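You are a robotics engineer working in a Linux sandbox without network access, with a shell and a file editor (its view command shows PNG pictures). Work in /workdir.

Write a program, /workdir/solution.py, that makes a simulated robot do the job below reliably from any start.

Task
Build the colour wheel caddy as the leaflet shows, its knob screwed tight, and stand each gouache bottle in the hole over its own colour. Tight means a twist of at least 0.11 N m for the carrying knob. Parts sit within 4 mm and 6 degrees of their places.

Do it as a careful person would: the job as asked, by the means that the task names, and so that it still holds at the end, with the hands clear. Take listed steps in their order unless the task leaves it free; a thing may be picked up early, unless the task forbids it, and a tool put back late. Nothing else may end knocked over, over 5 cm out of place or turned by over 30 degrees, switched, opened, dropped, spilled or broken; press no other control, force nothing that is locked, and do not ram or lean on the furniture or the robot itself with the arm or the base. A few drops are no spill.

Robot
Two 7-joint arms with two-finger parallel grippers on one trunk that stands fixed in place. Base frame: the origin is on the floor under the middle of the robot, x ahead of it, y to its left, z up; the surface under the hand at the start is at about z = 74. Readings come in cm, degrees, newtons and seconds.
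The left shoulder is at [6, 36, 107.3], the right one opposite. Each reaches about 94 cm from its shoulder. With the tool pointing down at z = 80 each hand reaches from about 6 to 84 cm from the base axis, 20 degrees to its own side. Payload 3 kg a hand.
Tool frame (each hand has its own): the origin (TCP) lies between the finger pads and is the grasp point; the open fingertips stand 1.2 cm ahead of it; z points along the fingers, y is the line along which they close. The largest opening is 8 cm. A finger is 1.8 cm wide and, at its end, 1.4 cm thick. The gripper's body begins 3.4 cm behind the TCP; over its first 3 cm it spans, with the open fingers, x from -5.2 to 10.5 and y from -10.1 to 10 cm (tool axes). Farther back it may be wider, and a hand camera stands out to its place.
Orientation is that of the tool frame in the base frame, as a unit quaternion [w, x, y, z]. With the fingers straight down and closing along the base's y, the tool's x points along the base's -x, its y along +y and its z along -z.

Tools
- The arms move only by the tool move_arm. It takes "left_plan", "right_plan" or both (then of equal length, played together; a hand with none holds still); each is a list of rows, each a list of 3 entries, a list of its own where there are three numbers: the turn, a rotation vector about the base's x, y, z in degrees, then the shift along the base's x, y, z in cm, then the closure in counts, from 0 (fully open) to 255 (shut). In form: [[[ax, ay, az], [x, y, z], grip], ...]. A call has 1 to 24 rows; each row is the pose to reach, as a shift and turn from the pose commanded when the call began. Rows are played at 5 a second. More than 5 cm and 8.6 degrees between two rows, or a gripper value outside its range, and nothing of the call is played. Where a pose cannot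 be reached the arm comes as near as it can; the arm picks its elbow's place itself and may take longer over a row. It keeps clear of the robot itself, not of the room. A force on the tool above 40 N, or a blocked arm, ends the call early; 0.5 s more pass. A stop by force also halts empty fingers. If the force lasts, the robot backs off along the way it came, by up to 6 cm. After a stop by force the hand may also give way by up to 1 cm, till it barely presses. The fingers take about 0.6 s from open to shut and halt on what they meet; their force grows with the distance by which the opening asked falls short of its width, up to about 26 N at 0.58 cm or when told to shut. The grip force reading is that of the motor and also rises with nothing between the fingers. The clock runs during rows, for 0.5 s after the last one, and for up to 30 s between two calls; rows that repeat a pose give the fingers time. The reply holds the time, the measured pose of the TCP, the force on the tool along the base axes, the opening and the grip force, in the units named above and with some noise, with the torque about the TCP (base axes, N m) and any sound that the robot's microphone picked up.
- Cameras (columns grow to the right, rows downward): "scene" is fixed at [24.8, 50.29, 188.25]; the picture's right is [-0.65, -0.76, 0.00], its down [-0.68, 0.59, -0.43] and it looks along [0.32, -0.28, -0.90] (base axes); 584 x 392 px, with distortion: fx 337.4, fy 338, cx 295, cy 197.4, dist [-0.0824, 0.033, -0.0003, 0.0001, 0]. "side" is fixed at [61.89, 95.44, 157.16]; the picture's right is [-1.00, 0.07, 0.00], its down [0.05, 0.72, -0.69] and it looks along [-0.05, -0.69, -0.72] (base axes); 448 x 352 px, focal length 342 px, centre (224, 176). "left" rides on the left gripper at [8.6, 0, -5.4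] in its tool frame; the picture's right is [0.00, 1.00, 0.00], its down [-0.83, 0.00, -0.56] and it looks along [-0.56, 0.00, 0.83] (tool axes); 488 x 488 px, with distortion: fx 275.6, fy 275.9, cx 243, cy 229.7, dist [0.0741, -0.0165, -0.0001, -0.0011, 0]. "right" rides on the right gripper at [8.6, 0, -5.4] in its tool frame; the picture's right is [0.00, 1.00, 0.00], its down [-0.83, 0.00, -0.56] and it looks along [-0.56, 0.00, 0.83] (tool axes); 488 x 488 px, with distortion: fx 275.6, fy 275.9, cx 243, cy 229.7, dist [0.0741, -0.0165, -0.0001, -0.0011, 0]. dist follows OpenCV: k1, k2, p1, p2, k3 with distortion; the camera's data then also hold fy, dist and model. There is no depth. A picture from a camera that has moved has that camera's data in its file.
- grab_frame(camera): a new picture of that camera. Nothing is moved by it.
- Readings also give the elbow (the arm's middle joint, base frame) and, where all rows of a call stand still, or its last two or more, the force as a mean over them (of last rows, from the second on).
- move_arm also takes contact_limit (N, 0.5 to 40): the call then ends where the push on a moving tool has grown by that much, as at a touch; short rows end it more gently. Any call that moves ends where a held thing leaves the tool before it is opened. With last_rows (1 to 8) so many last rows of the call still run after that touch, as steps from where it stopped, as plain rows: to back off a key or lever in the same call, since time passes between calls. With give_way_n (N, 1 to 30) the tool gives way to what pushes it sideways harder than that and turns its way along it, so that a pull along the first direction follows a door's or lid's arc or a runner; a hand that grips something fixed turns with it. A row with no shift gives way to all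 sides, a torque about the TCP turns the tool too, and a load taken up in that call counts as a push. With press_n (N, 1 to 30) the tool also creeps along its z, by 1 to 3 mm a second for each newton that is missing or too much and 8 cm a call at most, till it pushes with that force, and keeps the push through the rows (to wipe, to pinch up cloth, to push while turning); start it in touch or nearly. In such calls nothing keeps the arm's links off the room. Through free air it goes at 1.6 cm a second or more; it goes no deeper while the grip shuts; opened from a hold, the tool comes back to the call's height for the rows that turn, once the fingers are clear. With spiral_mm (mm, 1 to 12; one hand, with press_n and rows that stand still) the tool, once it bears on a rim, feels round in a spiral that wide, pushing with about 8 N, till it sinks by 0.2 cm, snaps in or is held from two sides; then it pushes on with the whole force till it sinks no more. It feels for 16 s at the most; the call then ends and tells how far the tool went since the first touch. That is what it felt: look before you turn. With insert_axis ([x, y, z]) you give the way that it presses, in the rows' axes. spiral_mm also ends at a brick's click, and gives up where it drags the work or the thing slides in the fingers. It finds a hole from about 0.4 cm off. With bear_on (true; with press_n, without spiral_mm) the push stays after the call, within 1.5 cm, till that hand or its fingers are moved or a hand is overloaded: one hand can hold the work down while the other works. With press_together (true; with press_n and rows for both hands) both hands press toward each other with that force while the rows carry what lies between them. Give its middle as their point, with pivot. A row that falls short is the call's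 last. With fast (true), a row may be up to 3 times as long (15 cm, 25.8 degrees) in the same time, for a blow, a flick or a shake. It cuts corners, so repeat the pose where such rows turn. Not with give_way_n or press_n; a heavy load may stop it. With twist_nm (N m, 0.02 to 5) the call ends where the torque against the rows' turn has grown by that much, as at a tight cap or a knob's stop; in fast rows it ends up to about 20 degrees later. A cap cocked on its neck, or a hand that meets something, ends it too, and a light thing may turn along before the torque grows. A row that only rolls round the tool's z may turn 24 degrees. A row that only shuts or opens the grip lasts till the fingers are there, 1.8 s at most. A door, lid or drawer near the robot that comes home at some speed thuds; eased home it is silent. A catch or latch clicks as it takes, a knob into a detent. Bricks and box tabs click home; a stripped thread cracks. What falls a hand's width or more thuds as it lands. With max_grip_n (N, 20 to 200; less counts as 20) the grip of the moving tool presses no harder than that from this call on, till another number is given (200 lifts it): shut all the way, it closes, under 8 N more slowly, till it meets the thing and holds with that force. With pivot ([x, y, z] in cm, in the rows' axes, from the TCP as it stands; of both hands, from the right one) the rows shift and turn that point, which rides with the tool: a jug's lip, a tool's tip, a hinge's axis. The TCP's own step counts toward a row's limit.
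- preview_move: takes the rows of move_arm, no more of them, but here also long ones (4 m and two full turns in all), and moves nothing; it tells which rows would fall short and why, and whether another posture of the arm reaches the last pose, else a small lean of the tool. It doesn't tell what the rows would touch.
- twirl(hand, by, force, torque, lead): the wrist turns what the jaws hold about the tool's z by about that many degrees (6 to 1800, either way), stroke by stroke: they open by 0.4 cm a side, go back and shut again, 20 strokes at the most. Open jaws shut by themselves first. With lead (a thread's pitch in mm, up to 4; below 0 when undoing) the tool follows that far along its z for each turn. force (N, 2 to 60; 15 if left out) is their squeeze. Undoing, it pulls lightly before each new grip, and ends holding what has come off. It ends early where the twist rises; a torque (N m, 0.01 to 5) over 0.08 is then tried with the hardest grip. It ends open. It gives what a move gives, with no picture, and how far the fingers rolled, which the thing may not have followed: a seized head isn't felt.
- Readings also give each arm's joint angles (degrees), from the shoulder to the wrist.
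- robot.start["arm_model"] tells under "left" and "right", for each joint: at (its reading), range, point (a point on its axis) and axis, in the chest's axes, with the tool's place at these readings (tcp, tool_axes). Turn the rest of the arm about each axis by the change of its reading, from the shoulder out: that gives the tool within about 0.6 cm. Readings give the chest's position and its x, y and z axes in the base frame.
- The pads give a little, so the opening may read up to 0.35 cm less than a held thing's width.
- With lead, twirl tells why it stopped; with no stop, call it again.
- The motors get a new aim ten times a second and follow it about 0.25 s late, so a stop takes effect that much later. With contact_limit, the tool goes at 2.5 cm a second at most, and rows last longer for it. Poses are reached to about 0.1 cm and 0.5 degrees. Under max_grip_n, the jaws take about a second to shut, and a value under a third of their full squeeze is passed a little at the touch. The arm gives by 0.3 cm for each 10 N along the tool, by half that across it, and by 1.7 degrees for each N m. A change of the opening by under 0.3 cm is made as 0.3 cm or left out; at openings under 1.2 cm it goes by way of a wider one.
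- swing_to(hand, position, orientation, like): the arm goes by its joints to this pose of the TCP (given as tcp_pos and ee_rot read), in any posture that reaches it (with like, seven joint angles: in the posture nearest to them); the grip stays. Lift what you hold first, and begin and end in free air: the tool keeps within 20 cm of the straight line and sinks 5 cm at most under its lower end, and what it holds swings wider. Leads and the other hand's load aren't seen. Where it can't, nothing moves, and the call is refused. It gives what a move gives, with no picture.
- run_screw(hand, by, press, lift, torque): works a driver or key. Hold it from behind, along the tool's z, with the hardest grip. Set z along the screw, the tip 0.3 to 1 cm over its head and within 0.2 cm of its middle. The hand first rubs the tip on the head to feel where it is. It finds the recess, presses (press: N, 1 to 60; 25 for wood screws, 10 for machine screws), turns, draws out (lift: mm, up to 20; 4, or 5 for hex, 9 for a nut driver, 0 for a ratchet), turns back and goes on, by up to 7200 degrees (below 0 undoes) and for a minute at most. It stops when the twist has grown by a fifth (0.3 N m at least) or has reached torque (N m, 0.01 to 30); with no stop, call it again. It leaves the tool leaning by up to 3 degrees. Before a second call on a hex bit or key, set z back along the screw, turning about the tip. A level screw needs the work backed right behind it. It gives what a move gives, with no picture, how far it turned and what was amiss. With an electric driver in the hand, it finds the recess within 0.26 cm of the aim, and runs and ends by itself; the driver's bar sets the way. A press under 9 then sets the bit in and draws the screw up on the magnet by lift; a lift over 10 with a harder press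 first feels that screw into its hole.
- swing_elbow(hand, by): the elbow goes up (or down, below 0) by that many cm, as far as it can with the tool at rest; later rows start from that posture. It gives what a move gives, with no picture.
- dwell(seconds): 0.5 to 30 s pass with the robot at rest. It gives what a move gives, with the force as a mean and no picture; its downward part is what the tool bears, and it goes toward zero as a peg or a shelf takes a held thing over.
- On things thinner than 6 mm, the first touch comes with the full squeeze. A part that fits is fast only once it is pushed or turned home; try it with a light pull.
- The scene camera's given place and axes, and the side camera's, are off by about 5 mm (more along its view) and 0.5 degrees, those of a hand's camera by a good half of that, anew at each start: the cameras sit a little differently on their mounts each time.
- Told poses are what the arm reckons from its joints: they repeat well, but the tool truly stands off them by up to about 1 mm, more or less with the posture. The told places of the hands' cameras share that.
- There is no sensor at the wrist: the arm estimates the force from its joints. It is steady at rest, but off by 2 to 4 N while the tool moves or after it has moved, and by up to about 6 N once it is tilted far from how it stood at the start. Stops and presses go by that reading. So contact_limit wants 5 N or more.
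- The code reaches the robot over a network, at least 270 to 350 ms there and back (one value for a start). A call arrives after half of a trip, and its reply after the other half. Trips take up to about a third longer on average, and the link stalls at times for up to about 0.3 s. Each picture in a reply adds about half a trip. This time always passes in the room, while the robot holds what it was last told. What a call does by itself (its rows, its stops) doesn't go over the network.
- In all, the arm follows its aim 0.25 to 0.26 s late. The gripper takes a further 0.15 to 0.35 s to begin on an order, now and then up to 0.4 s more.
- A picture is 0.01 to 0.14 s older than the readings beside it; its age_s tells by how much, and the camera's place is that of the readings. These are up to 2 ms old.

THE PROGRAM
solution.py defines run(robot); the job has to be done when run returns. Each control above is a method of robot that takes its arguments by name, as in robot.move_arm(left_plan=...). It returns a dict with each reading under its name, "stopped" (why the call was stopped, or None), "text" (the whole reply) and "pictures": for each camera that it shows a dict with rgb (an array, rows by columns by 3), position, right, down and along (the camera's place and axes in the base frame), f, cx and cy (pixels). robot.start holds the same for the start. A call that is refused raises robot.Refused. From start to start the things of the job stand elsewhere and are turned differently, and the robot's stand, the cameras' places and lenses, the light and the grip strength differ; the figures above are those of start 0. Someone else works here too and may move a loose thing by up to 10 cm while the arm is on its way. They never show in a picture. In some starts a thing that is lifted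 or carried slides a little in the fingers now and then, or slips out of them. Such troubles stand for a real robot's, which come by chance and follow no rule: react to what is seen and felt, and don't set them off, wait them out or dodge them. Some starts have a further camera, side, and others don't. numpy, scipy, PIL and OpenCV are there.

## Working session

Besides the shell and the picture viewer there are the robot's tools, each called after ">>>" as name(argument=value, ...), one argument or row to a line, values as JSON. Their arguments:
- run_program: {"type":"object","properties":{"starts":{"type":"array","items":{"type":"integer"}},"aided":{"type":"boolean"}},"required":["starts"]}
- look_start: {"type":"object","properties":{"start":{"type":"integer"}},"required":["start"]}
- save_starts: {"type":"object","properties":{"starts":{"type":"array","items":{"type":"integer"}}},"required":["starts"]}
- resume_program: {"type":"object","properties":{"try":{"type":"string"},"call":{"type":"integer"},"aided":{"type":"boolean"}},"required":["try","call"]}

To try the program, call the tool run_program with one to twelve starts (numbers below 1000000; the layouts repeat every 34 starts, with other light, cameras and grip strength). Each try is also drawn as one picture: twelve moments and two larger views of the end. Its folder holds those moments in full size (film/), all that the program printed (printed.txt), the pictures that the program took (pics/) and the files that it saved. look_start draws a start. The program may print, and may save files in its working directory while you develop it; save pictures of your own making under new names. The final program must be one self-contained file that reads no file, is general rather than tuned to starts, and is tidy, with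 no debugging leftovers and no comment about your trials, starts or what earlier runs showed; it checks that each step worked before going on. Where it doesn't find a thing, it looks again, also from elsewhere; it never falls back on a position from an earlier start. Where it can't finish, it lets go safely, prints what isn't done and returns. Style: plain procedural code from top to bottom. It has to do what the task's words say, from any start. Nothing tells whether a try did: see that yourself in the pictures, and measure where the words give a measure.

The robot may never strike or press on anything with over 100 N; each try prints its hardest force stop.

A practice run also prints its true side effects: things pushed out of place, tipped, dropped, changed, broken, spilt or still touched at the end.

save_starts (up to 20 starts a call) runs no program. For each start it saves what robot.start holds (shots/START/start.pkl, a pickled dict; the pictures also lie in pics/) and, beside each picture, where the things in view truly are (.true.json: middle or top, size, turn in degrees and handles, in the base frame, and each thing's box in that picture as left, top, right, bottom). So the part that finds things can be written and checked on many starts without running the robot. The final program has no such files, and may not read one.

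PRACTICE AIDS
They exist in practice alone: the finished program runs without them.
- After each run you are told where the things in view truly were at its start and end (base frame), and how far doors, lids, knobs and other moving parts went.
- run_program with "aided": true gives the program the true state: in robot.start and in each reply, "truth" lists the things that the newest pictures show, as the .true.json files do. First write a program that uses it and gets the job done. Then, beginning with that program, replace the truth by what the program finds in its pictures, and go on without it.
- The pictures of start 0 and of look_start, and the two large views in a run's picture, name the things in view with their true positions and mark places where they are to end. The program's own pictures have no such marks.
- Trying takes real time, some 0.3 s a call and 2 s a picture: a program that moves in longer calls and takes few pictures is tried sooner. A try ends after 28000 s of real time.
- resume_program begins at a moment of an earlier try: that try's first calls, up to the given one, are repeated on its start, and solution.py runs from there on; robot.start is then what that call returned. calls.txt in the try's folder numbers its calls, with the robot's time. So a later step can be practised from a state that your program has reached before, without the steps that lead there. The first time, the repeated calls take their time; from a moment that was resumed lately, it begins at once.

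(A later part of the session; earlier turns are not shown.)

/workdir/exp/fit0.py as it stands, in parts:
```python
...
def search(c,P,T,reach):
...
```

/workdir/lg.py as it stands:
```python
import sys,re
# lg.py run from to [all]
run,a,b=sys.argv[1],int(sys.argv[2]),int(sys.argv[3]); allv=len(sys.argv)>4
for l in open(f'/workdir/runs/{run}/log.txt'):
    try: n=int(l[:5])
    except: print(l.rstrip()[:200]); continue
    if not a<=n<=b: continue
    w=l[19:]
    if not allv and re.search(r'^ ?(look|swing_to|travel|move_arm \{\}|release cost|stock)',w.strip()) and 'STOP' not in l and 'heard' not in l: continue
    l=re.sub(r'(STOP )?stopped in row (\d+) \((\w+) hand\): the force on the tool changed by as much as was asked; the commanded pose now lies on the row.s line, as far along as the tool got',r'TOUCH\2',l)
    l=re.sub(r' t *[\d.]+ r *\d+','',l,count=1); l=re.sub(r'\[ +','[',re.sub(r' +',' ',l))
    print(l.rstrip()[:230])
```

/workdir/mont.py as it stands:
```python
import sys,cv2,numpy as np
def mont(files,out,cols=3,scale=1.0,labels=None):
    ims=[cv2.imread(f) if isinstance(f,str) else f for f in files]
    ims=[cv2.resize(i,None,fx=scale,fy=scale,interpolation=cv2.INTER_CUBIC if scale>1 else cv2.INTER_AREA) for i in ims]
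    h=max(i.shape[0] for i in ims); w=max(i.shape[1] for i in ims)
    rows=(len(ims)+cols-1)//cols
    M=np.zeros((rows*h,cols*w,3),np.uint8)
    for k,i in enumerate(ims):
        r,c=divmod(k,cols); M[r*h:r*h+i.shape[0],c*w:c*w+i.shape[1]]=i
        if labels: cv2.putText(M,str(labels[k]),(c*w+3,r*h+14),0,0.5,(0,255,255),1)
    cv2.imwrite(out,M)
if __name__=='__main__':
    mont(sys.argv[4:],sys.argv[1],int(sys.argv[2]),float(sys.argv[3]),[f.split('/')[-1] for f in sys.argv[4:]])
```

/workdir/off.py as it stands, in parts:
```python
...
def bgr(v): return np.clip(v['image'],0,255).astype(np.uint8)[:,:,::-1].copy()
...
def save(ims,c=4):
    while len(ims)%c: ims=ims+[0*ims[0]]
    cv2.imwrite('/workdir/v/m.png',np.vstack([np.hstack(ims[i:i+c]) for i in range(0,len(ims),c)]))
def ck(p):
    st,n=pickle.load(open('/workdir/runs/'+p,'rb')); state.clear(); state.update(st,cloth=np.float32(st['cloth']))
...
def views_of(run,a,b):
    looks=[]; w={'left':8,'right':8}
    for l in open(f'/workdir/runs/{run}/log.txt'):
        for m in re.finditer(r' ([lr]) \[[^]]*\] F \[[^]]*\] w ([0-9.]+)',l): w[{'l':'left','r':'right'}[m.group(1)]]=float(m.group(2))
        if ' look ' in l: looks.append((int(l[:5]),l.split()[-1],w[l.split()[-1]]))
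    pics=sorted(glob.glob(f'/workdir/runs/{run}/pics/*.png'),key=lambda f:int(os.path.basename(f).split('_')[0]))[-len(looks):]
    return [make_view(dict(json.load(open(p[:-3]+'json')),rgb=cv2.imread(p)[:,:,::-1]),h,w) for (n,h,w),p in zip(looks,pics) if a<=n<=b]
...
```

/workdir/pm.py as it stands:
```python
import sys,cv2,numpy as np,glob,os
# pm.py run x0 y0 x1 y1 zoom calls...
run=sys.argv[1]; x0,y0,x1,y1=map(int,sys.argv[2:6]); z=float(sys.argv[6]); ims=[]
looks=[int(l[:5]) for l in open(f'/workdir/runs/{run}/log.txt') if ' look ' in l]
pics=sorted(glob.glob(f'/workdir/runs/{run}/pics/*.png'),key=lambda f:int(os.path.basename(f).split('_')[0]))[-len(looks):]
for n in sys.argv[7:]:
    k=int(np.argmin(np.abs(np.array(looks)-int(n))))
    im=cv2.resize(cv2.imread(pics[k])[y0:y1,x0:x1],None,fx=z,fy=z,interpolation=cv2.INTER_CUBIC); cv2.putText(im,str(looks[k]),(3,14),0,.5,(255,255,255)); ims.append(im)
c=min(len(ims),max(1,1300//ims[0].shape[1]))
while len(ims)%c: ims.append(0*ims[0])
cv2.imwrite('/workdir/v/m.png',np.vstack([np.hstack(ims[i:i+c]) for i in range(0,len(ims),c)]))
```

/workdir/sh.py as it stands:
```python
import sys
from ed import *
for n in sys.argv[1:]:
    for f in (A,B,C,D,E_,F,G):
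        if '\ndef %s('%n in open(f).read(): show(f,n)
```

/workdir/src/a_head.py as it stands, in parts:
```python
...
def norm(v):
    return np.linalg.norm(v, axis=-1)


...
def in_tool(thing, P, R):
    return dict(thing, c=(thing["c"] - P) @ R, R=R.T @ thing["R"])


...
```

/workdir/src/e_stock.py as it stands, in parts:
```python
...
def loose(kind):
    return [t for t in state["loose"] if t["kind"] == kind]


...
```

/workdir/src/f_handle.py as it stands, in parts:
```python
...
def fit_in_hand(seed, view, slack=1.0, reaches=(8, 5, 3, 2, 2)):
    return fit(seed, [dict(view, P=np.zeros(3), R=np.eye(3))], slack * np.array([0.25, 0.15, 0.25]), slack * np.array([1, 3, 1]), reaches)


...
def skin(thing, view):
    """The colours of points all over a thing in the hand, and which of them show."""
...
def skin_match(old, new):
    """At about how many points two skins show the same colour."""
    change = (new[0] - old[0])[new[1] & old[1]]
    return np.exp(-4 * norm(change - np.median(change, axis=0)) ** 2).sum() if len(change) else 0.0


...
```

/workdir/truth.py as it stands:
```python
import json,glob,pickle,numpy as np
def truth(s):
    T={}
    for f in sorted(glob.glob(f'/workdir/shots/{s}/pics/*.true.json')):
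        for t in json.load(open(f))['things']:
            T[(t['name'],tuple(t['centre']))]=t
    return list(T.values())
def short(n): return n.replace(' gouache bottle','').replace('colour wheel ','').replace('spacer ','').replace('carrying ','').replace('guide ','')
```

```bash
cd /workdir && cat off.py | head -60; cat ed.py; cat feelstat.py; python3 sh.py shut set_opening move command opening
```

```text
import glob,pickle,sys,time
import numpy as np, cv2
from mont import mont
from truth import short
np.set_printoptions(precision=2,suppress=True,linewidth=170)
for f in sorted(glob.glob('/workdir/src/*.py')): exec(compile(open(f).read(),f,'exec'))
exec(open('/workdir/dbg.py').read())
def note(*a,**k):
    if LOUD[0]: print(*a)
LOUD=[0]
def dump(*a): pass
def fresh():
    state.clear(); state.update(scale=0.97,eye={h:np.zeros(6) for h in HANDS},calibrated={h:False for h in HANDS})
def old(s):
    D=pickle.load(open(f'/workdir/runs/008_start{s}/views.pkl','rb')); fresh()
    return {k:make_view(v,v['hand'],v['width']) for k,v in D['V'].items()},D['truth']
def bgr(v): return np.clip(v['image'],0,255).astype(np.uint8)[:,:,::-1].copy()
def overlay(things,v,z=2,solids=(),crop=None):
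    im=cv2.resize(bgr(v),None,fx=z,fy=z,interpolation=cv2.INTER_CUBIC); U=[]
    for t in things:
        p,_=visible_outline(t,v,solids)
        for u in project(v,point_on(t,p)): cv2.circle(im,tuple(np.round(u*z+(z-1)/2).astype(int)),1,(255,0,255),-1)
    if crop:
        u=(project(v,middle(things[0]))*z).astype(int); im=cv2.copyMakeBorder(im,crop,crop,crop,crop,0); u=np.clip(u,0,488*z); im=im[u[1]:u[1]+2*crop,u[0]:u[0]+2*crop]
    return im
def tget(T,n): return [t for t in T if n in t['name']]
def oldcal(s):
    V,T=old(s); c=pickle.load(open('/workdir/cal.pkl','rb'))[s]
    state.update(eye=c['eye'],scale=c['scale'],calibrated={h:True for h in HANDS}); return V,T,c['base']
def rect(v,t,w=3,lo=-1,hi=11,res=50):
    a=t['R'][:,2]; n=unit(np.cross(a,camera(v)[0]-middle(t))); s=state['scale']
    Z,X=np.meshgrid(np.arange(hi*res,lo*res,-1)/res,np.arange(-w*res,w*res)/res,indexing='ij')
    im=np.clip(sample(v['image'],project(v,t['c']+s*(Z[...,None]*a+X[...,None]*n)),cv2.INTER_CUBIC),0,255).astype(np.uint8)[:,:,::-1].copy()
    for z in range(lo,hi+1):
        y=int((hi-z)*res); cv2.line(im,(0,y),(25,y),(0,255,255),1); cv2.line(im,(2*w*res-25,y),(2*w*res,y),(0,255,255),1); cv2.putText(im,str(z),(27,y+4),0,.4,(0,255,255))
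    for x in np.arange(-w,w,.5): cv2.line(im,(int((x+w)*res),0),(int((x+w)*res),12),(0,255,255),1)
    return im
def axes_for(a): return turn_onto(UP,unit(a)) if angle_between(a,UP)<179 else turn([180,0,0])
def start_state():
    state.update(desk=74.0,white={h:np.array([215.,195,170]) for h in HANDS})
def boot(V):
    start_state(); vs=[v for k,v in V.items() if k!='up']
    b=find_base(vs)
    for h in HANDS: b=calibrate(h,[v for v in vs if v['hand']==h],b,h=='left')
    state['desk']=b['c'][2]-2.2*state['scale']-.6
    vs=[v for k,v in V.items() if k[0] in 'LR']
    find_furniture(vs); return vs,b
def err(t,T):
    c=[x for x in T if t['kind'] in x['name']]; m=middle(t)+(.5*UP if t['kind']=='plate' else 0)
    x=min(c,key=lambda x:norm(m-x['centre'])); e=m-x['centre']
    return '%s e%s tilt %.0f/%d sc %.2f'%(short(x['name']),e,tilt(t),x['tilt'],t['score']) if norm(e)<2 else 'FALSE %s tilt %.0f sc %.2f'%(m,tilt(t),t['score'])
def allthings(s):
    V,T=old(s); vs,b=boot(V); th=[b]; th+=find_plate(vs,th); th+=find_standing_bottles(vs,th)
    for t in tget(T,'bottle'):
        if t['tilt']>5: th+=find_lying_bottle(vs,th,t['name'].split()[0])
    th+=find_knob(vs,th); th+=find_pillars(vs,th)[:4]
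    return V,T,vs,th

def big(v):
    if isinstance(v,dict) and 'image' in v: return dict(v,image=np.float32(v['image']))
A,B,C,D,E_,F,G=['/workdir/src/'+x for x in 'a_head.py b_vision.py c_find.py d_arm.py e_stock.py f_handle.py g_run.py'.split()]
def sub(f,a,b,n=1):
    s=open(f).read(); assert s.count(a)>=1,(f,a); open(f,'w').write(s.replace(a,b) if n==0 else s.replace(a,b,n))
import re
def span(s,name):
    a=s.index('\ndef %s('%name)+1; m=re.search(r'\n\n\n(?=def |# ---)',s[a:]); return a,(a+m.start()+1 if m else len(s.rstrip('\n'))+1)
def fn(f,name,new):
    s=open(f).read(); a,b=span(s,name); new=new.strip('\n')+'\n'
    open(f,'w').write(s[:a]+new+s[b:] if new.strip() else s[:a]+s[b+2:])
def show(f,name):
    s=open(f).read(); a,b=span(s,name); print(s[a:b])
import glob,collections,re,sys
import numpy as np
R=collections.defaultdict(list); B=[]; CS=collections.defaultdict(list)
for r in sorted(glob.glob('runs/%s*/log.txt'%sys.argv[1])):
    cur=None; cal={}
    for l in open(r):
        m=re.search(r'calibrated (\w+).*score ([0-9.]+)',l)
        if m: cal[m[1]]=float(m[2])
        m=re.search(r' PLAN (\w+) .* (left|right) \(\(([0-9.]+), (-?\d+)',l)
        if m: cur=[m[1],int(m[4]),0,cal.get(m[2],0)]; R[(m[1],int(m[4]) if m[1]=='pillar' else 0)].append(cur)
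        if m and m[1]=='pillar': CS[min(int(cur[3]*50)/50,.96)].append(cur)
        if ' feel ' in l and cur: cur[2]+=1
        m=re.search(r' base \[.*score ([0-9.]+) (\d+) TRUE\[colour e\[([^]]*)\]',l)
        if m: B.append((float(m[1]),int(m[2]),np.linalg.norm([float(x) for x in m[3].split()]),r[5:-8],l[:5]))
for k in sorted(R):
    n=[c[2] for c in R[k] if c[2]]
    if n: print(k,len(n),'mean %.2f'%np.mean(n),np.bincount(n)[1:])
for k in sorted(CS):
    n=[c[2] for c in CS[k] if c[2]]
    if n: print('cal',k,len(n),'mean %.2f'%np.mean(n),np.bincount(n)[1:])
if len(sys.argv)>2:
    for lo in np.arange(0,.75,.05):
        b=[x for x in B if lo<=x[0]<lo+.05]; print('%.2f'%lo,'good',sum(x[2]<.4 for x in b),'bad',sum(x[2]>=.4 for x in b),[(x[3],x[4],round(float(x[2]),1)) for x in b if x[2]>=.4][:2] if lo>.3 else '')
def shut(hand):
    state["grip"][hand] = 255
    move(hand, pose(hand)[0], rest=4)

def set_opening(hand, width):
    state["grip"][hand] = int(np.clip(255 * (1 - width / 8), 0, 255))
    move(hand, pose(hand)[0], rest=2)

def move(hand, P, R=None, step=3.0, rest=0, ease=1, **options):
    """Go straight to a pose, slowing down if ease is above 1; tells why the move was stopped, if it was."""
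    here, axes = pose(hand)
    shift, spin = P - here, np.zeros(3) if R is None else turn_vector(R @ axes.T)
    count = int(np.clip(np.ceil(ease * max(norm(shift) / step, norm(spin) / 7)), 1, 24 - rest))
    rows = [[list(spin * share), list(shift * share), state["grip"][hand]] for share in 1 - (np.arange(count)[::-1] / count) ** ease]
    reply = command("move_arm", **{hand + "_plan": rows + rows[-1:] * rest}, **options)
    if "leant on" in reply["text"] or "blocked" in (reply["stopped"] or ""):
        back = unit(here - pose(hand)[0]) + 2 * UP
        command("move_arm", **{hand + "_plan": [[[0, 0, 0], list(back * share), state["grip"][hand]] for share in (0.5, 1)]})
        raise RuntimeError(f"the {hand} arm touched something")
    return reply["stopped"]

def command(name, **arguments):
    state["reading"] = getattr(state["robot"], name)(**arguments)
    note(name, {k: v for k, v in arguments.items() if k not in ("left_plan", "right_plan", "like", "orientation", "position")}, brief=1)  #D
    held = state["held"]
    if held and opening(held["hand"]) < 0.4 * held["width"]:
        state["held"], state["fallen"] = None, held["kind"]
        raise RuntimeError(f"the {held['kind']} has slipped out of the fingers")
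    return state["reading"]

def opening(hand):
    return state["reading"][hand + "_gripper_width"]
```

```bash
cd /workdir && grep -h "hold [a-z]* \(SLID \)\? *[0-9]" runs/0{41,50,53}_*/log.txt | python3 -c "
import sys,re
import numpy as np
rows=[]
for l in sys.stdin:
    m=re.search(r'hold (\w+) +(SLID)? *([\d.]+) .*score ([\d.]+)/([\d.]+) gain ([-\d.]+)/([-\d.]+) TRUE\[\w+ e\[([^\]]*)\] tilt ([\d.]+)/([\d.]+)',l)
    if not m: continue
    e=np.array(m.group(8).split(),float); 
    rows.append((m.group(1),bool(m.group(2)),float(m.group(3)),float(m.group(4)),float(m.group(5)),float(m.group(6)),float(m.group(7)),np.linalg.norm(e)))
print(len(rows))
for r in rows:
    if r[7]>0.3 or r[3]<0.92*r[4]: print(r[0],r[1],'change %.2f score %.2f/%.2f gain %.2f/%.2f true %.2f'%r[2:])
" | sort | head -90
```

```text
262
bottle False change 0.05 score 0.26/0.66 gain -0.35/-0.42 true 5.71
bottle False change 0.20 score 0.40/0.48 gain -0.08/-0.14 true 0.41
bottle False change 0.23 score 0.41/0.48 gain -0.03/-0.16 true 0.43
bottle False change 0.64 score 0.25/0.64 gain -0.10/-0.46 true 6.14
bottle True change 0.29 score 0.59/0.44 gain 0.40/-0.17 true 0.38
bottle True change 0.30 score 0.59/0.67 gain 0.43/-0.41 true 0.15
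bottle True change 0.31 score 0.64/0.68 gain 0.23/-0.25 true 0.41
bottle True change 0.34 score 0.70/0.70 gain 0.29/-0.38 true 0.44
bottle True change 1.01 score 0.76/0.61 gain 0.52/-0.34 true 0.51
bottle True change 1.29 score 0.75/0.67 gain 0.45/-0.50 true 0.81
bottle True change 1.90 score 0.76/0.74 gain 0.49/-0.48 true 1.80
bottle True change 1.98 score 0.66/0.65 gain 0.58/-0.49 true 1.97
bottle True change 2.06 score 0.52/0.59 gain 0.48/-0.48 true 3.01
bottle True change 2.08 score 0.68/0.57 gain 0.40/-0.27 true 1.86
knob False change 0.02 score 0.69/0.65 gain 0.05/0.02 true 0.42
knob False change 0.03 score 0.29/0.42 gain -0.20/-0.16 true 0.20
knob False change 0.03 score 0.32/0.41 gain -0.10/-0.08 true 0.09
knob False change 0.03 score 0.71/0.65 gain 0.10/0.00 true 0.42
knob False change 0.03 score 0.75/0.65 gain 0.13/0.05 true 0.39
knob False change 0.09 score 0.23/0.30 gain 0.10/-0.25 true 0.21
knob False change 0.10 score 0.33/0.41 gain 0.12/-0.04 true 0.10
knob False change 0.13 score 0.18/0.41 gain 0.04/-0.08 true 0.08
knob False change 0.14 score 0.33/0.43 gain 0.20/0.16 true 0.11
pillar False change 0.02 score 0.61/0.67 gain 0.01/-0.03 true 0.09
pillar False change 0.02 score 0.66/0.74 gain -0.01/-0.03 true 0.10
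pillar False change 0.02 score 0.67/0.74 gain -0.01/-0.03 true 0.08
pillar False change 0.02 score 0.67/0.78 gain -0.04/-0.11 true 0.09
pillar False change 0.02 score 0.67/0.82 gain 0.09/0.07 true 0.11
pillar False change 0.02 score 0.68/0.74 gain 0.01/-0.03 true 0.05
pillar False change 0.02 score 0.75/0.86 gain -0.06/-0.07 true 0.10
pillar False change 0.03 score 0.66/0.74 gain 0.06/0.05 true 0.06
pillar False change 0.03 score 0.66/0.81 gain -0.10/-0.16 true 0.14
pillar False change 0.03 score 0.72/0.82 gain -0.08/-0.11 true 0.07
pillar False change 0.04 score 0.69/0.75 gain -0.05/-0.05 true 0.23
pillar False change 0.05 score 0.65/0.74 gain 0.03/0.05 true 0.05
pillar False change 0.05 score 0.66/0.81 gain -0.11/-0.25 true 0.09
pillar False change 0.06 score 0.60/0.67 gain -0.18/-0.24 true 0.08
pillar False change 0.06 score 0.62/0.78 gain 0.09/-0.21 true 0.05
pillar False change 0.07 score 0.56/0.63 gain -0.12/-0.25 true 0.14
pillar False change 0.08 score 0.57/0.70 gain -0.10/-0.15 true 0.12
pillar False change 0.08 score 0.69/0.76 gain 0.32/-0.04 true 0.24
pillar False change 0.09 score 0.64/0.76 gain 0.28/-0.11 true 0.22
pillar False change 0.10 score 0.39/0.63 gain 0.10/-0.00 true 0.74
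pillar False change 0.11 score 0.37/0.63 gain 0.07/-0.03 true 0.70
pillar False change 0.11 score 0.50/0.63 gain -0.13/-0.24 true 0.12
pillar True change 0.07 score 0.76/0.64 gain 0.44/-0.33 true 0.33
pillar True change 0.11 score 0.72/0.80 gain 0.34/-0.42 true 0.13
pillar True change 0.12 score 0.63/0.72 gain 0.25/-0.34 true 0.75
pillar True change 0.19 score 0.78/0.81 gain 0.50/-0.41 true 0.32
plate False change 0.01 score 0.87/0.96 gain 0.01/-0.00 true 0.19
plate False change 0.16 score 0.18/0.89 gain -0.16/-0.70 true 0.50
plate False change 0.22 score 0.11/0.89 gain -0.12/-0.80 true 0.39
plate False change 0.23 score 0.21/0.89 gain -0.09/-0.72 true 0.50
plate False change 0.27 score 0.19/0.89 gain -0.05/-0.73 true 0.46
plate False change 0.27 score 0.20/0.89 gain -0.09/-0.73 true 0.47
plate False change 0.41 score 0.13/0.89 gain -0.05/-0.79 true 0.46
```

```bash
cd /workdir && sed -n 60,100p off.py; grep -E "hold plate +[0-9.]+ .*score 0\.[12]|hold bottle +[0-9.]+ .*score 0\.2|hold pillar +[0-9.]+ .*score 0\.3" runs/0{41,50,53}_*/log.txt | cut -c1-250; python3 feelstat.py 053
```

```text
    if isinstance(v,dict) and 'image' in v: return dict(v,image=np.float32(v['image']))
    return type(v)(big(x) for x in v) if isinstance(v,(list,tuple)) else v
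def load(p):
    d,st,T=pickle.load(open('/workdir/runs/'+p,'rb')); state.clear(); state.update(st,cloth=np.zeros(GRID.shape[:2],np.float32)); DBG['truth']=T; return big(d)
def save(ims,c=4):
    while len(ims)%c: ims=ims+[0*ims[0]]
    cv2.imwrite('/workdir/v/m.png',np.vstack([np.hstack(ims[i:i+c]) for i in range(0,len(ims),c)]))
def ck(p):
    st,n=pickle.load(open('/workdir/runs/'+p,'rb')); state.clear(); state.update(st,cloth=np.float32(st['cloth']))
import json,os,re
def views_of(run,a,b):
    looks=[]; w={'left':8,'right':8}
    for l in open(f'/workdir/runs/{run}/log.txt'):
        for m in re.finditer(r' ([lr]) \[[^]]*\] F \[[^]]*\] w ([0-9.]+)',l): w[{'l':'left','r':'right'}[m.group(1)]]=float(m.group(2))
        if ' look ' in l: looks.append((int(l[:5]),l.split()[-1],w[l.split()[-1]]))
    pics=sorted(glob.glob(f'/workdir/runs/{run}/pics/*.png'),key=lambda f:int(os.path.basename(f).split('_')[0]))[-len(looks):]
    return [make_view(dict(json.load(open(p[:-3]+'json')),rgb=cv2.imread(p)[:,:,::-1]),h,w) for (n,h,w),p in zip(looks,pics) if a<=n<=b]
def plan_img(V,z):
    return np.clip(fuse(V,z,lambda i,v:i),0,255).astype(np.uint8)[:,:,::-1].copy()
runs/050_start217/log.txt: 519 t 981.6 r1442 hold bottle  0.05 [-0.01  0.01 -0.03] turn [ 0.04 -0.22 -0.05] score 0.26/0.66 gain -0.35/-0.42 TRUE[orange e[2.58 0.05 5.09] tilt 0.2/32]
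runs/050_start217/log.txt: 613 t1179.6 r1667 hold bottle  0.64 [-0.14  0.06  0.01] turn [-0.01 -5.56 -0.  ] score 0.25/0.64 gain -0.10/-0.46 TRUE[orange e[0.12 0.09 6.14] tilt 0.1/0]
runs/053_start228/log.txt: 224 t 390.5 r 630 hold plate  0.16 [ 0.07  0.11 -0.02] turn [ 0.27 -0.12 -0.15] score 0.18/0.89 gain -0.16/-0.70 TRUE[guide e[-0.07  0.04  0.49] tilt 0.1/0]
runs/053_start228/log.txt: 227 t 396.2 r 639 hold plate  0.23 [ 0.06  0.1  -0.02] turn [ 0.07  0.55 -0.61] score 0.21/0.89 gain -0.09/-0.72 TRUE[guide e[0.05 0.09 0.49] tilt 0.4/0]
runs/053_start228/log.txt: 267 t 468.2 r 822 hold plate  0.27 [ 0.06  0.11 -0.08] turn [ 0.13  0.96 -0.03] score 0.20/0.89 gain -0.09/-0.73 TRUE[guide e[-0.05  0.04  0.47] tilt 0.1/0]
runs/053_start228/log.txt: 270 t 473.8 r 835 hold plate  0.27 [ 0.06  0.15 -0.03] turn [ 0.41  1.18 -0.12] score 0.19/0.89 gain -0.05/-0.73 TRUE[guide e[ 0.02 -0.03  0.46] tilt 0.1/0]
runs/053_start228/log.txt: 313 t 548.5 r1016 hold plate  0.41 [ 0.04  0.01 -0.13] turn [-0.35  1.65  0.05] score 0.13/0.89 gain -0.05/-0.79 TRUE[guide e[ 0.06 -0.01  0.46] tilt 0.1/0]
runs/053_start228/log.txt: 315 t 553.5 r1024 hold plate  0.22 [-0.02 -0.09  0.  ] turn [0.26 1.14 0.04] score 0.11/0.89 gain -0.12/-0.80 TRUE[guide e[ 0.05 -0.04  0.38] tilt 0.3/0]
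runs/053_start236/log.txt: 184 t 332.1 r 640 hold pillar  0.10 [ 0.07 -0.02 -0.04] turn [ 0.14  0.31 -0.08] score 0.39/0.63 gain 0.10/-0.00 TRUE[spacer e[0.13 0.19 0.7 ] tilt 0.4/26]
runs/053_start236/log.txt: 186 t 336.4 r 647 hold pillar  0.11 [ 0.07 -0.02 -0.02] turn [ 0.06  0.76 -0.03] score 0.37/0.63 gain 0.07/-0.03 TRUE[spacer e[0.08 0.27 0.64] tilt 0.4/26]
('bottle', 0) 88 mean 1.00 [88]
('knob', 0) 11 mean 1.18 [9 2]
('pillar', -30) 8 mean 3.12 [7 0 0 0 0 0 0 0 0 0 0 0 0 0 0 0 0 1]
('pillar', -20) 7 mean 1.14 [6 1]
('pillar', 10) 2 mean 1.00 [2]
('pillar', 20) 6 mean 1.33 [5 0 1]
('pillar', 30) 28 mean 1.71 [20  4  2  0  0  1  0  1]
('pillar', 42) 1 mean 1.00 [1]
('plate', 0) 12 mean 2.58 [9 2 0 0 0 0 0 0 0 0 0 0 0 0 0 0 0 1]
cal 0.8 7 mean 2.14 [4 1 1 0 0 1]
cal 0.82 3 mean 7.33 [1 0 1 0 0 0 0 0 0 0 0 0 0 0 0 0 0 1]
cal 0.84 4 mean 2.75 [3 0 0 0 0 0 0 1]
cal 0.9 4 mean 1.00 [4]
cal 0.94 4 mean 1.00 [4]
cal 0.96 30 mean 1.20 [25  4  1]
```

```bash
cd /workdir && python3 lg.py 053_start228 203 232 all | cut -c1-200 | grep -v "travel\|follow"; ls runs/053_start228/*.pkl | tr '\n' ' '
```

```text
 203 move_arm {} l [70.73, 6.27, 93.25] F [-0.32, 2.39, 0.22] w 7.98
 204 swing_to {'hand': 'left'} l [68.37, 8.91, 98.29] F [0.6, 0.0, -0.9] w 7.98
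 205 look left
 206 swing_to {'hand': 'left'} l [68.59, 8.73, 98.33] F [0.4, 0.4, 0.8] w 7.98
 207 look left
 208 swing_to {'hand': 'left'} l [68.63, 9.0, 98.34] F [0.3, 0.5, -0.5] w 7.98
 209 look left
 209 base [-0.01 0.03 0.01] -0.01 score 0.95 710 TRUE[colour e[-0.07 0.01 -0.01] tilt 0.0/0]
 209 seated? pillar 2 [0.02 -0.04 -0. ] tilt 0.3 score 0.82 156 TRUE[spacer e[-0.06 0.06 0.09] tilt 0.3/0]
 209 seated? pillar 1 [-0.01 0.01 0. ] tilt 0.4 score 0.81 151 TRUE[spacer e[0.01 0.03 0.09] tilt 0.4/0]
 209 seated? pillar 3 [-0.03 -0.03 -0. ] tilt 0.3 score 0.86 155 TRUE[spacer e[0.02 0.08 0.09] tilt 0.3/0]
 209 seated? pillar 4 [-0.03 -0.03 -0.02] tilt 0.2 score 0.81 152 TRUE[spacer e[0.01 -0.01 0.07] tilt 0.2/0]
 209 CHECKPOINT ['pillar 4']
 209 PLAN plate None [81.35 36.95 75.92] tilt 0 left ((1.25, 0, 0, 1.6), (0)) cost 1.0 plate [68.53 8.91 82.09] 0.0
 210 swing_to {'hand': 'left'} l [81.41, 36.97, 89.31] F [1.7, -0.5, 0.5] w 7.98
 211 move_arm {} l [81.28, 36.94, 85.67] F [-0.5, -0.5, 0.2] w 7.98
 212 look left
 213 move_arm {} l [81.36, 36.95, 79.76] F [0.0, -0.3, -0.4] w 4.78
 214 look left
 215 move_arm {'contact_limit': 9} l [81.4, 36.92, 77.09] F [0.8, 1.0, 0.7] w 4.78
 216 look left
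 216 at grip [0. -0. 0.] 0.91 TRUE[guide e[-0.03 -0.05 0.1 ] tilt 0.1/0] tcp err [0.03 -0.03 -0.06]
 217 move_arm {} l [81.39, 36.93, 77.09] F [1.53, 0.8, 1.26] w 3.17
 218 look left
 219 move_arm {} l [81.37, 36.96, 79.08] F [0.6, 0.9, -1.0] w 3.17
 220 move_arm {} l [81.36, 36.92, 83.11] F [1.3, 0.0, -1.5] w 3.17
 221 look left
 221 hold plate same 0.96 TRUE[guide e[-0.05 -0.02 0.03] tilt 0.2/0]
 221 release cost 0.13
 222 move_arm {} l [81.4, 36.98, 90.15] F [0.0, 0.4, -1.5] w 3.17
 223 swing_to {'hand': 'left'} l [68.54, 8.81, 90.79] F [-0.3, -0.4, -1.1] w 3.14
 224 look left
 224 hold plate same -0.10 TRUE[guide e[-0.07 0.04 0.49] tilt 0.1/0]
 224 hold plate 0.16 [0.07 0.11 -0.02] turn [0.27 -0.12 -0.15] score 0.18/0.89 gain -0.16/-0.70 TRUE[guide e[-0.07 0.04 0.49] tilt 0.1/0]
 224 base [-0.01 -0.03 -0.02] -0.06 score 0.71 44 TRUE[colour e[-0.08 -0.02 -0.04] tilt 0.0/0]
 225 move_arm {'contact_limit': 8} l [68.47, 8.83, 88.98] F [0.5, 0.5, -0.5] w 3.14
 226 move_arm {'contact_limit': 8} l [68.51, 8.81, 87.95] F [0.7, 1.0, -0.2] w 3.14
 227 look left
 227 hold plate same -0.12 TRUE[guide e[0.05 0.09 0.49] tilt 0.4/0]
 227 hold plate 0.23 [0.06 0.1 -0.02] turn [0.07 0.55 -0.61] score 0.21/0.89 gain -0.09/-0.72 TRUE[guide e[0.05 0.09 0.49] tilt 0.4/0]
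 227 base [0.03 -0.01 0.01] 0.01 score 0.69 44 TRUE[colour e[-0.05 -0.03 -0.03] tilt 0.0/0]
 228 move_arm {'contact_limit': 8} l [68.52, 8.8, 87.46] F [0.5, 1.1, 0.4] w 3.14
 229 move_arm {'contact_limit': 8} l [68.58, 8.8, 87.15] F [0.7, 1.1, -0.6] w 3.14
 230 move_arm {'contact_limit': 6} l [68.57, 8.79, 84.96] F [0.5, -0.4, -0.3] w 3.14 TOUCH24
 231 move_arm {'contact_limit': 6} l [68.56, 8.82, 84.91] F [0.5, -0.3, -1.0] w 3.14 TOUCH5
 231 feel [0. 0. 0.] at [0.02 0.02 1.56] tool [-0.02 0.02] [0.5, -0.3, -1.0]
 232 move_arm {} l [68.54, 8.78, 85.54] F [1.2, 1.2, -0.5] w 3.14
runs/053_start228/c_0000.pkl runs/053_start228/c_0080.pkl runs/053_start228/c_0110.pkl runs/053_start228/c_0142.pkl runs/053_start228/c_0172.pkl runs/053_start228/c_0202.pkl runs/053_start228/c_0209.pkl runs/053_start228/c_0309.pkl runs/053_start228/c_0338.pkl runs/053_start228/c_0367.pkl runs/053_start228/c_0399.pkl runs/053_start228/c_0425.pkl runs/053_start228/c_0462.pkl runs/053_start228/c_0546.pkl runs/053_start228/c_0577.pkl runs/053_start228/c_0588.pkl runs/053_start228/c_0603.pkl runs/053_start228/c_0641.pkl runs/053_start228/c_0680.pkl runs/053_start228/c_0713.pkl runs/053_start228/c_0746.pkl runs/053_start228/c_0758.pkl runs/053_start228/c_0773.pkl runs/053_start228/c_0797.pkl runs/053_start228/c_0823.pkl runs/053_start228/c_0857.pkl runs/053_start228/c_0889.pkl runs/053_start228/c_0920.pkl runs/053_start228/c_0952.pkl runs/053_start228/c_0963.pkl runs/053_start228/c_0964.pkl runs/053_start228/c_0979.pkl runs/053_start228/c_1009.pkl runs/053_start228/c_1022.pkl runs/053_start228/c_1038.pkl runs/053_start228/c_1065.pkl runs/053_start228/c_1098.pkl runs/053_start228/c_1130.pkl runs/053_start228/c_1137.pkl runs/053_start228/d_inspect_0374.pkl runs/053_start228/d_inspect_0433.pkl runs/053_start228/d_inspect_0648.pkl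 runs/053_start228/d_inspect_0655.pkl runs/053_start228/d_inspect_0688.pkl runs/053_start228/d_inspect_0832.pkl runs/053_start228/d_inspect_1018.pkl runs/053_start228/d_inspect_1073.pkl runs/053_start228/d_recover_0338.pkl runs/053_start228/d_recover_0603.pkl runs/053_start228/d_recover_0773.pkl runs/053_start228/d_recover_0979.pkl runs/053_start228/d_recover_1038.pkl runs/053_start228/d_survey_0080.pkl 
```

```bash
cd /workdir && cat > t70.py <<'E'
from off import *
ck('053_start228/c_0209.pkl')
V=views_of('053_start228',218,227)
pl=loose('plate')[0]
before=fit_in_hand(fit_in_hand(in_tool(pl,V[0]['P'],V[0]['R']),V[0]),V[0])
old_view,view=V[1],V[2]
def gain(found): return fit_in_hand(found, view, 0.01, [2])["score"] - fit_in_hand(found, old_view, 0.01, [2])["score"]
def match(found): return skin_match(skin(before, old_view), skin(found, view))
f0=fit_in_hand(fit_in_hand(before,view),view)
print(before['score'],f0['score'],match(f0))
for s in np.arange(-1.2,.5,.2):
    t=fit_in_hand(dict(before,c=before['c']+s*before['R'][:,2]),view)
    print('%.1f'%s,t['c']-before['c'],'%.2f'%t['score'],'%.2f'%gain(t),'%.0f'%match(t))
save([bgr(v) for v in V],2)
E
python3 t70.py
```

```text
0.8949302329431245 0.19749512312454254 95.61084
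-1.2 [0.05 0.02 1.16] 0.14 0.08 82
-1.0 [-0.11  0.01  1.05] 0.15 0.10 84
-0.8 [0.  0.  0.8] 0.11 0.06 88
-0.6 [-0.01 -0.01  0.45] 0.21 0.12 100
-0.4 [0.09 0.01 0.39] 0.22 0.11 98
-0.2 [-0.03  0.09  0.12] 0.15 -0.04 97
-0.0 [ 0.07  0.08 -0.03] 0.16 -0.26 99
0.2 [ 0.01 -0.01 -0.23] 0.17 0.08 88
0.4 [-0.02  0.06 -0.42] 0.20 0.08 87
```

View /workdir/v/m.png

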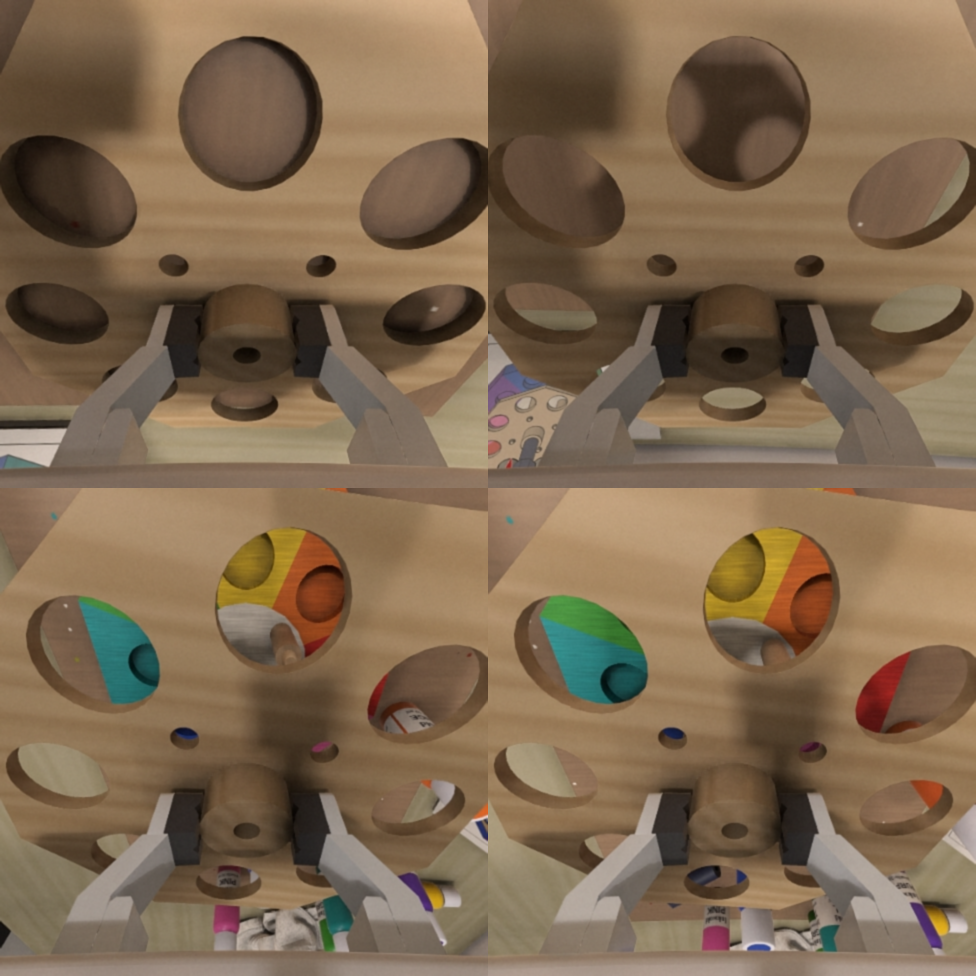

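```bash
cd /workdir && python3 lg.py 050_start217 505 530 all | cut -c1-190 | grep -v "travel\|follow\|stock"| head -40; python3 lg.py 050_start217 604 624 all | cut -c1-190 | grep -v "travel\|follow\|stock" | head -30; python3 pm.py 050_start217 0 0 488 488 0.65 515 519 609 613
```

```text
 505 move_arm {} r [78.35, -21.34, 92.0] F [3.7, 2.8, 1.3] w 7.99
 506 look right
 507 move_arm {} r [78.39, -21.51, 85.77] F [3.5, 0.0, 2.5] w 4.29
 508 look right
 509 move_arm {'contact_limit': 9} r [78.32, -21.38, 82.58] F [2.8, 1.8, 1.5] w 4.29
 510 look right
 510 at grip [-0.01 -0.01 0. ] 0.62 TRUE[orange e[-0.1 -0.05 -0.02] tilt 0.0/0] tcp err [0. 0.06 -0.01]
 511 move_arm {} r [78.32, -21.38, 82.61] F [3.17, 1.73, 1.63] w 2.38
 512 look right
 513 move_arm {} r [78.26, -21.39, 84.59] F [4.5, 1.6, -0.4] w 2.28
 514 move_arm {} r [78.29, -21.37, 88.57] F [1.8, 0.5, -1.9] w 2.24
 515 look right
 515 hold bottle same -0.03 TRUE[orange e[-0.11 -0.28 1.95] tilt 0.4/1]
 515 hold bottle SLID 1.98 [1.5 0.16 1.24] turn [-0.45 -0.57 0.54] score 0.66/0.65 gain 0.58/-0.49 TRUE[orange e[-0.11 -0.28 1.95] tilt 0.4/1]
 515 MISHAP no way to set the bottle down as it is held at call 515
 515 CHECKPOINT ['green']
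 515 release cost 0.24
 516 move_arm {} r [78.23, -21.34, 97.49] F [3.3, 0.1, 1.3] w 2.24
 517 swing_to {'hand': 'right'} r [78.29, -21.51, 97.5] F [3.5, 1.2, 0.0] w 2.24
 518 move_arm {} r [78.37, -21.61, 89.68] F [2.0, -0.1, 0.6] w 2.24
 519 look right
 519 hold bottle same -0.01 TRUE[orange e[2.58 0.05 5.09] tilt 0.2/32]
 519 hold bottle 0.05 [-0.01 0.01 -0.03] turn [0.04 -0.22 -0.05] score 0.26/0.66 gain -0.35/-0.42 TRUE[orange e[2.58 0.05 5.09] tilt 0.2/32]
 520 move_arm {'contact_limit': 7} r [78.36, -21.58, 89.5] F [1.9, -0.2, 1.1] w 0.0 STOP stopped in row 1 (right hand): the held thing left the tool; the commanded pose is now the measured o
 520 MISHAP the bottle has slipped out of the fingers at call 520
 520 CHECKPOINT ['green']
 521 move_arm {} r [78.37, -21.57, 89.49] F [1.8, -0.15, 1.28] w 7.95
 522 move_arm {} r [78.35, -21.52, 92.52] F [2.6, 0.8, -0.4] w 7.95
 523 swing_to {'hand': 'right'} r [77.01, -19.23, 98.76] F [1.2, 1.6, 1.3] w 7.95
 524 look right
 525 swing_to {'hand': 'right'} r [68.49, -21.62, 100.63] F [1.4, 1.2, 1.9] w 7.95
 526 look right
 527 swing_to {'hand': 'right'} r [77.02, -23.87, 98.78] F [-1.4, 0.3, 2.2] w 7.95
 528 look right
 529 swing_to {'hand': 'right'} r [81.07, -21.56, 98.82] F [1.1, 0.3, 1.3] w 7.95
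 530 look right
 604 look right
 605 move_arm {} r [38.15, -5.76, 85.12] F [1.7, -1.5, 2.1] w 4.26
 606 look right
 607 move_arm {'contact_limit': 9} r [38.17, -5.77, 82.57] F [0.5, -0.6, 2.8] w 4.26
 608 look right
 608 at grip [-0.01 0. 0.03] 0.69 TRUE[orange e[0.06 -0. 0.08] tilt 0.0/0] tcp err [-0. 0.03 -0.03]
 609 move_arm {} r [38.17, -5.78, 82.59] F [0.64, -0.75, 2.84] w 2.31
 610 look right
 611 move_arm {} r [38.15, -5.83, 84.57] F [-0.4, 0.1, 0.5] w 2.31
 612 move_arm {} r [38.14, -5.87, 88.64] F [1.5, 0.9, 1.6] w 2.34
 613 look right
 613 hold bottle same 0.01 TRUE[orange e[0.12 0.09 6.14] tilt 0.1/0]
 613 hold bottle 0.64 [-0.14 0.06 0.01] turn [-0.01 -5.56 -0. ] score 0.25/0.64 gain -0.10/-0.46 TRUE[orange e[0.12 0.09 6.14] tilt 0.1/0]
 613 release cost 0.42
 614 move_arm {} r [38.15, -5.83, 89.6] F [0.9, 1.9, 1.9] w 0.0 STOP stopped in row 1 (right hand): the held thing left the tool; the commanded pose is now the measured one
 614 MISHAP the bottle has slipped out of the fingers at call 614
 614 CHECKPOINT ['green']
 615 move_arm {} r [38.16, -5.85, 89.6] F [-0.07, 1.63, 0.72] w 7.95
 616 swing_to {'hand': 'right'} r [35.48, -5.87, 98.8] F [0.4, 0.2, 1.9] w 7.95
 617 look right
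 618 swing_to {'hand': 'right'} r [38.12, -8.57, 98.81] F [0.7, 0.7, 1.8] w 7.95
 619 look right
 620 swing_to {'hand': 'right'} r [46.72, -10.76, 100.69] F [1.2, -0.2, 1.9] w 7.95
 621 look right
 622 swing_to {'hand': 'right'} r [40.39, -4.45, 98.74] F [1.2, 0.5, 0.1] w 7.95
 623 look right
 624 swing_to {'hand': 'right'} r [62.95, -6.25, 96.81] F [-0.6, 0.3, 3.4] w 7.95
```

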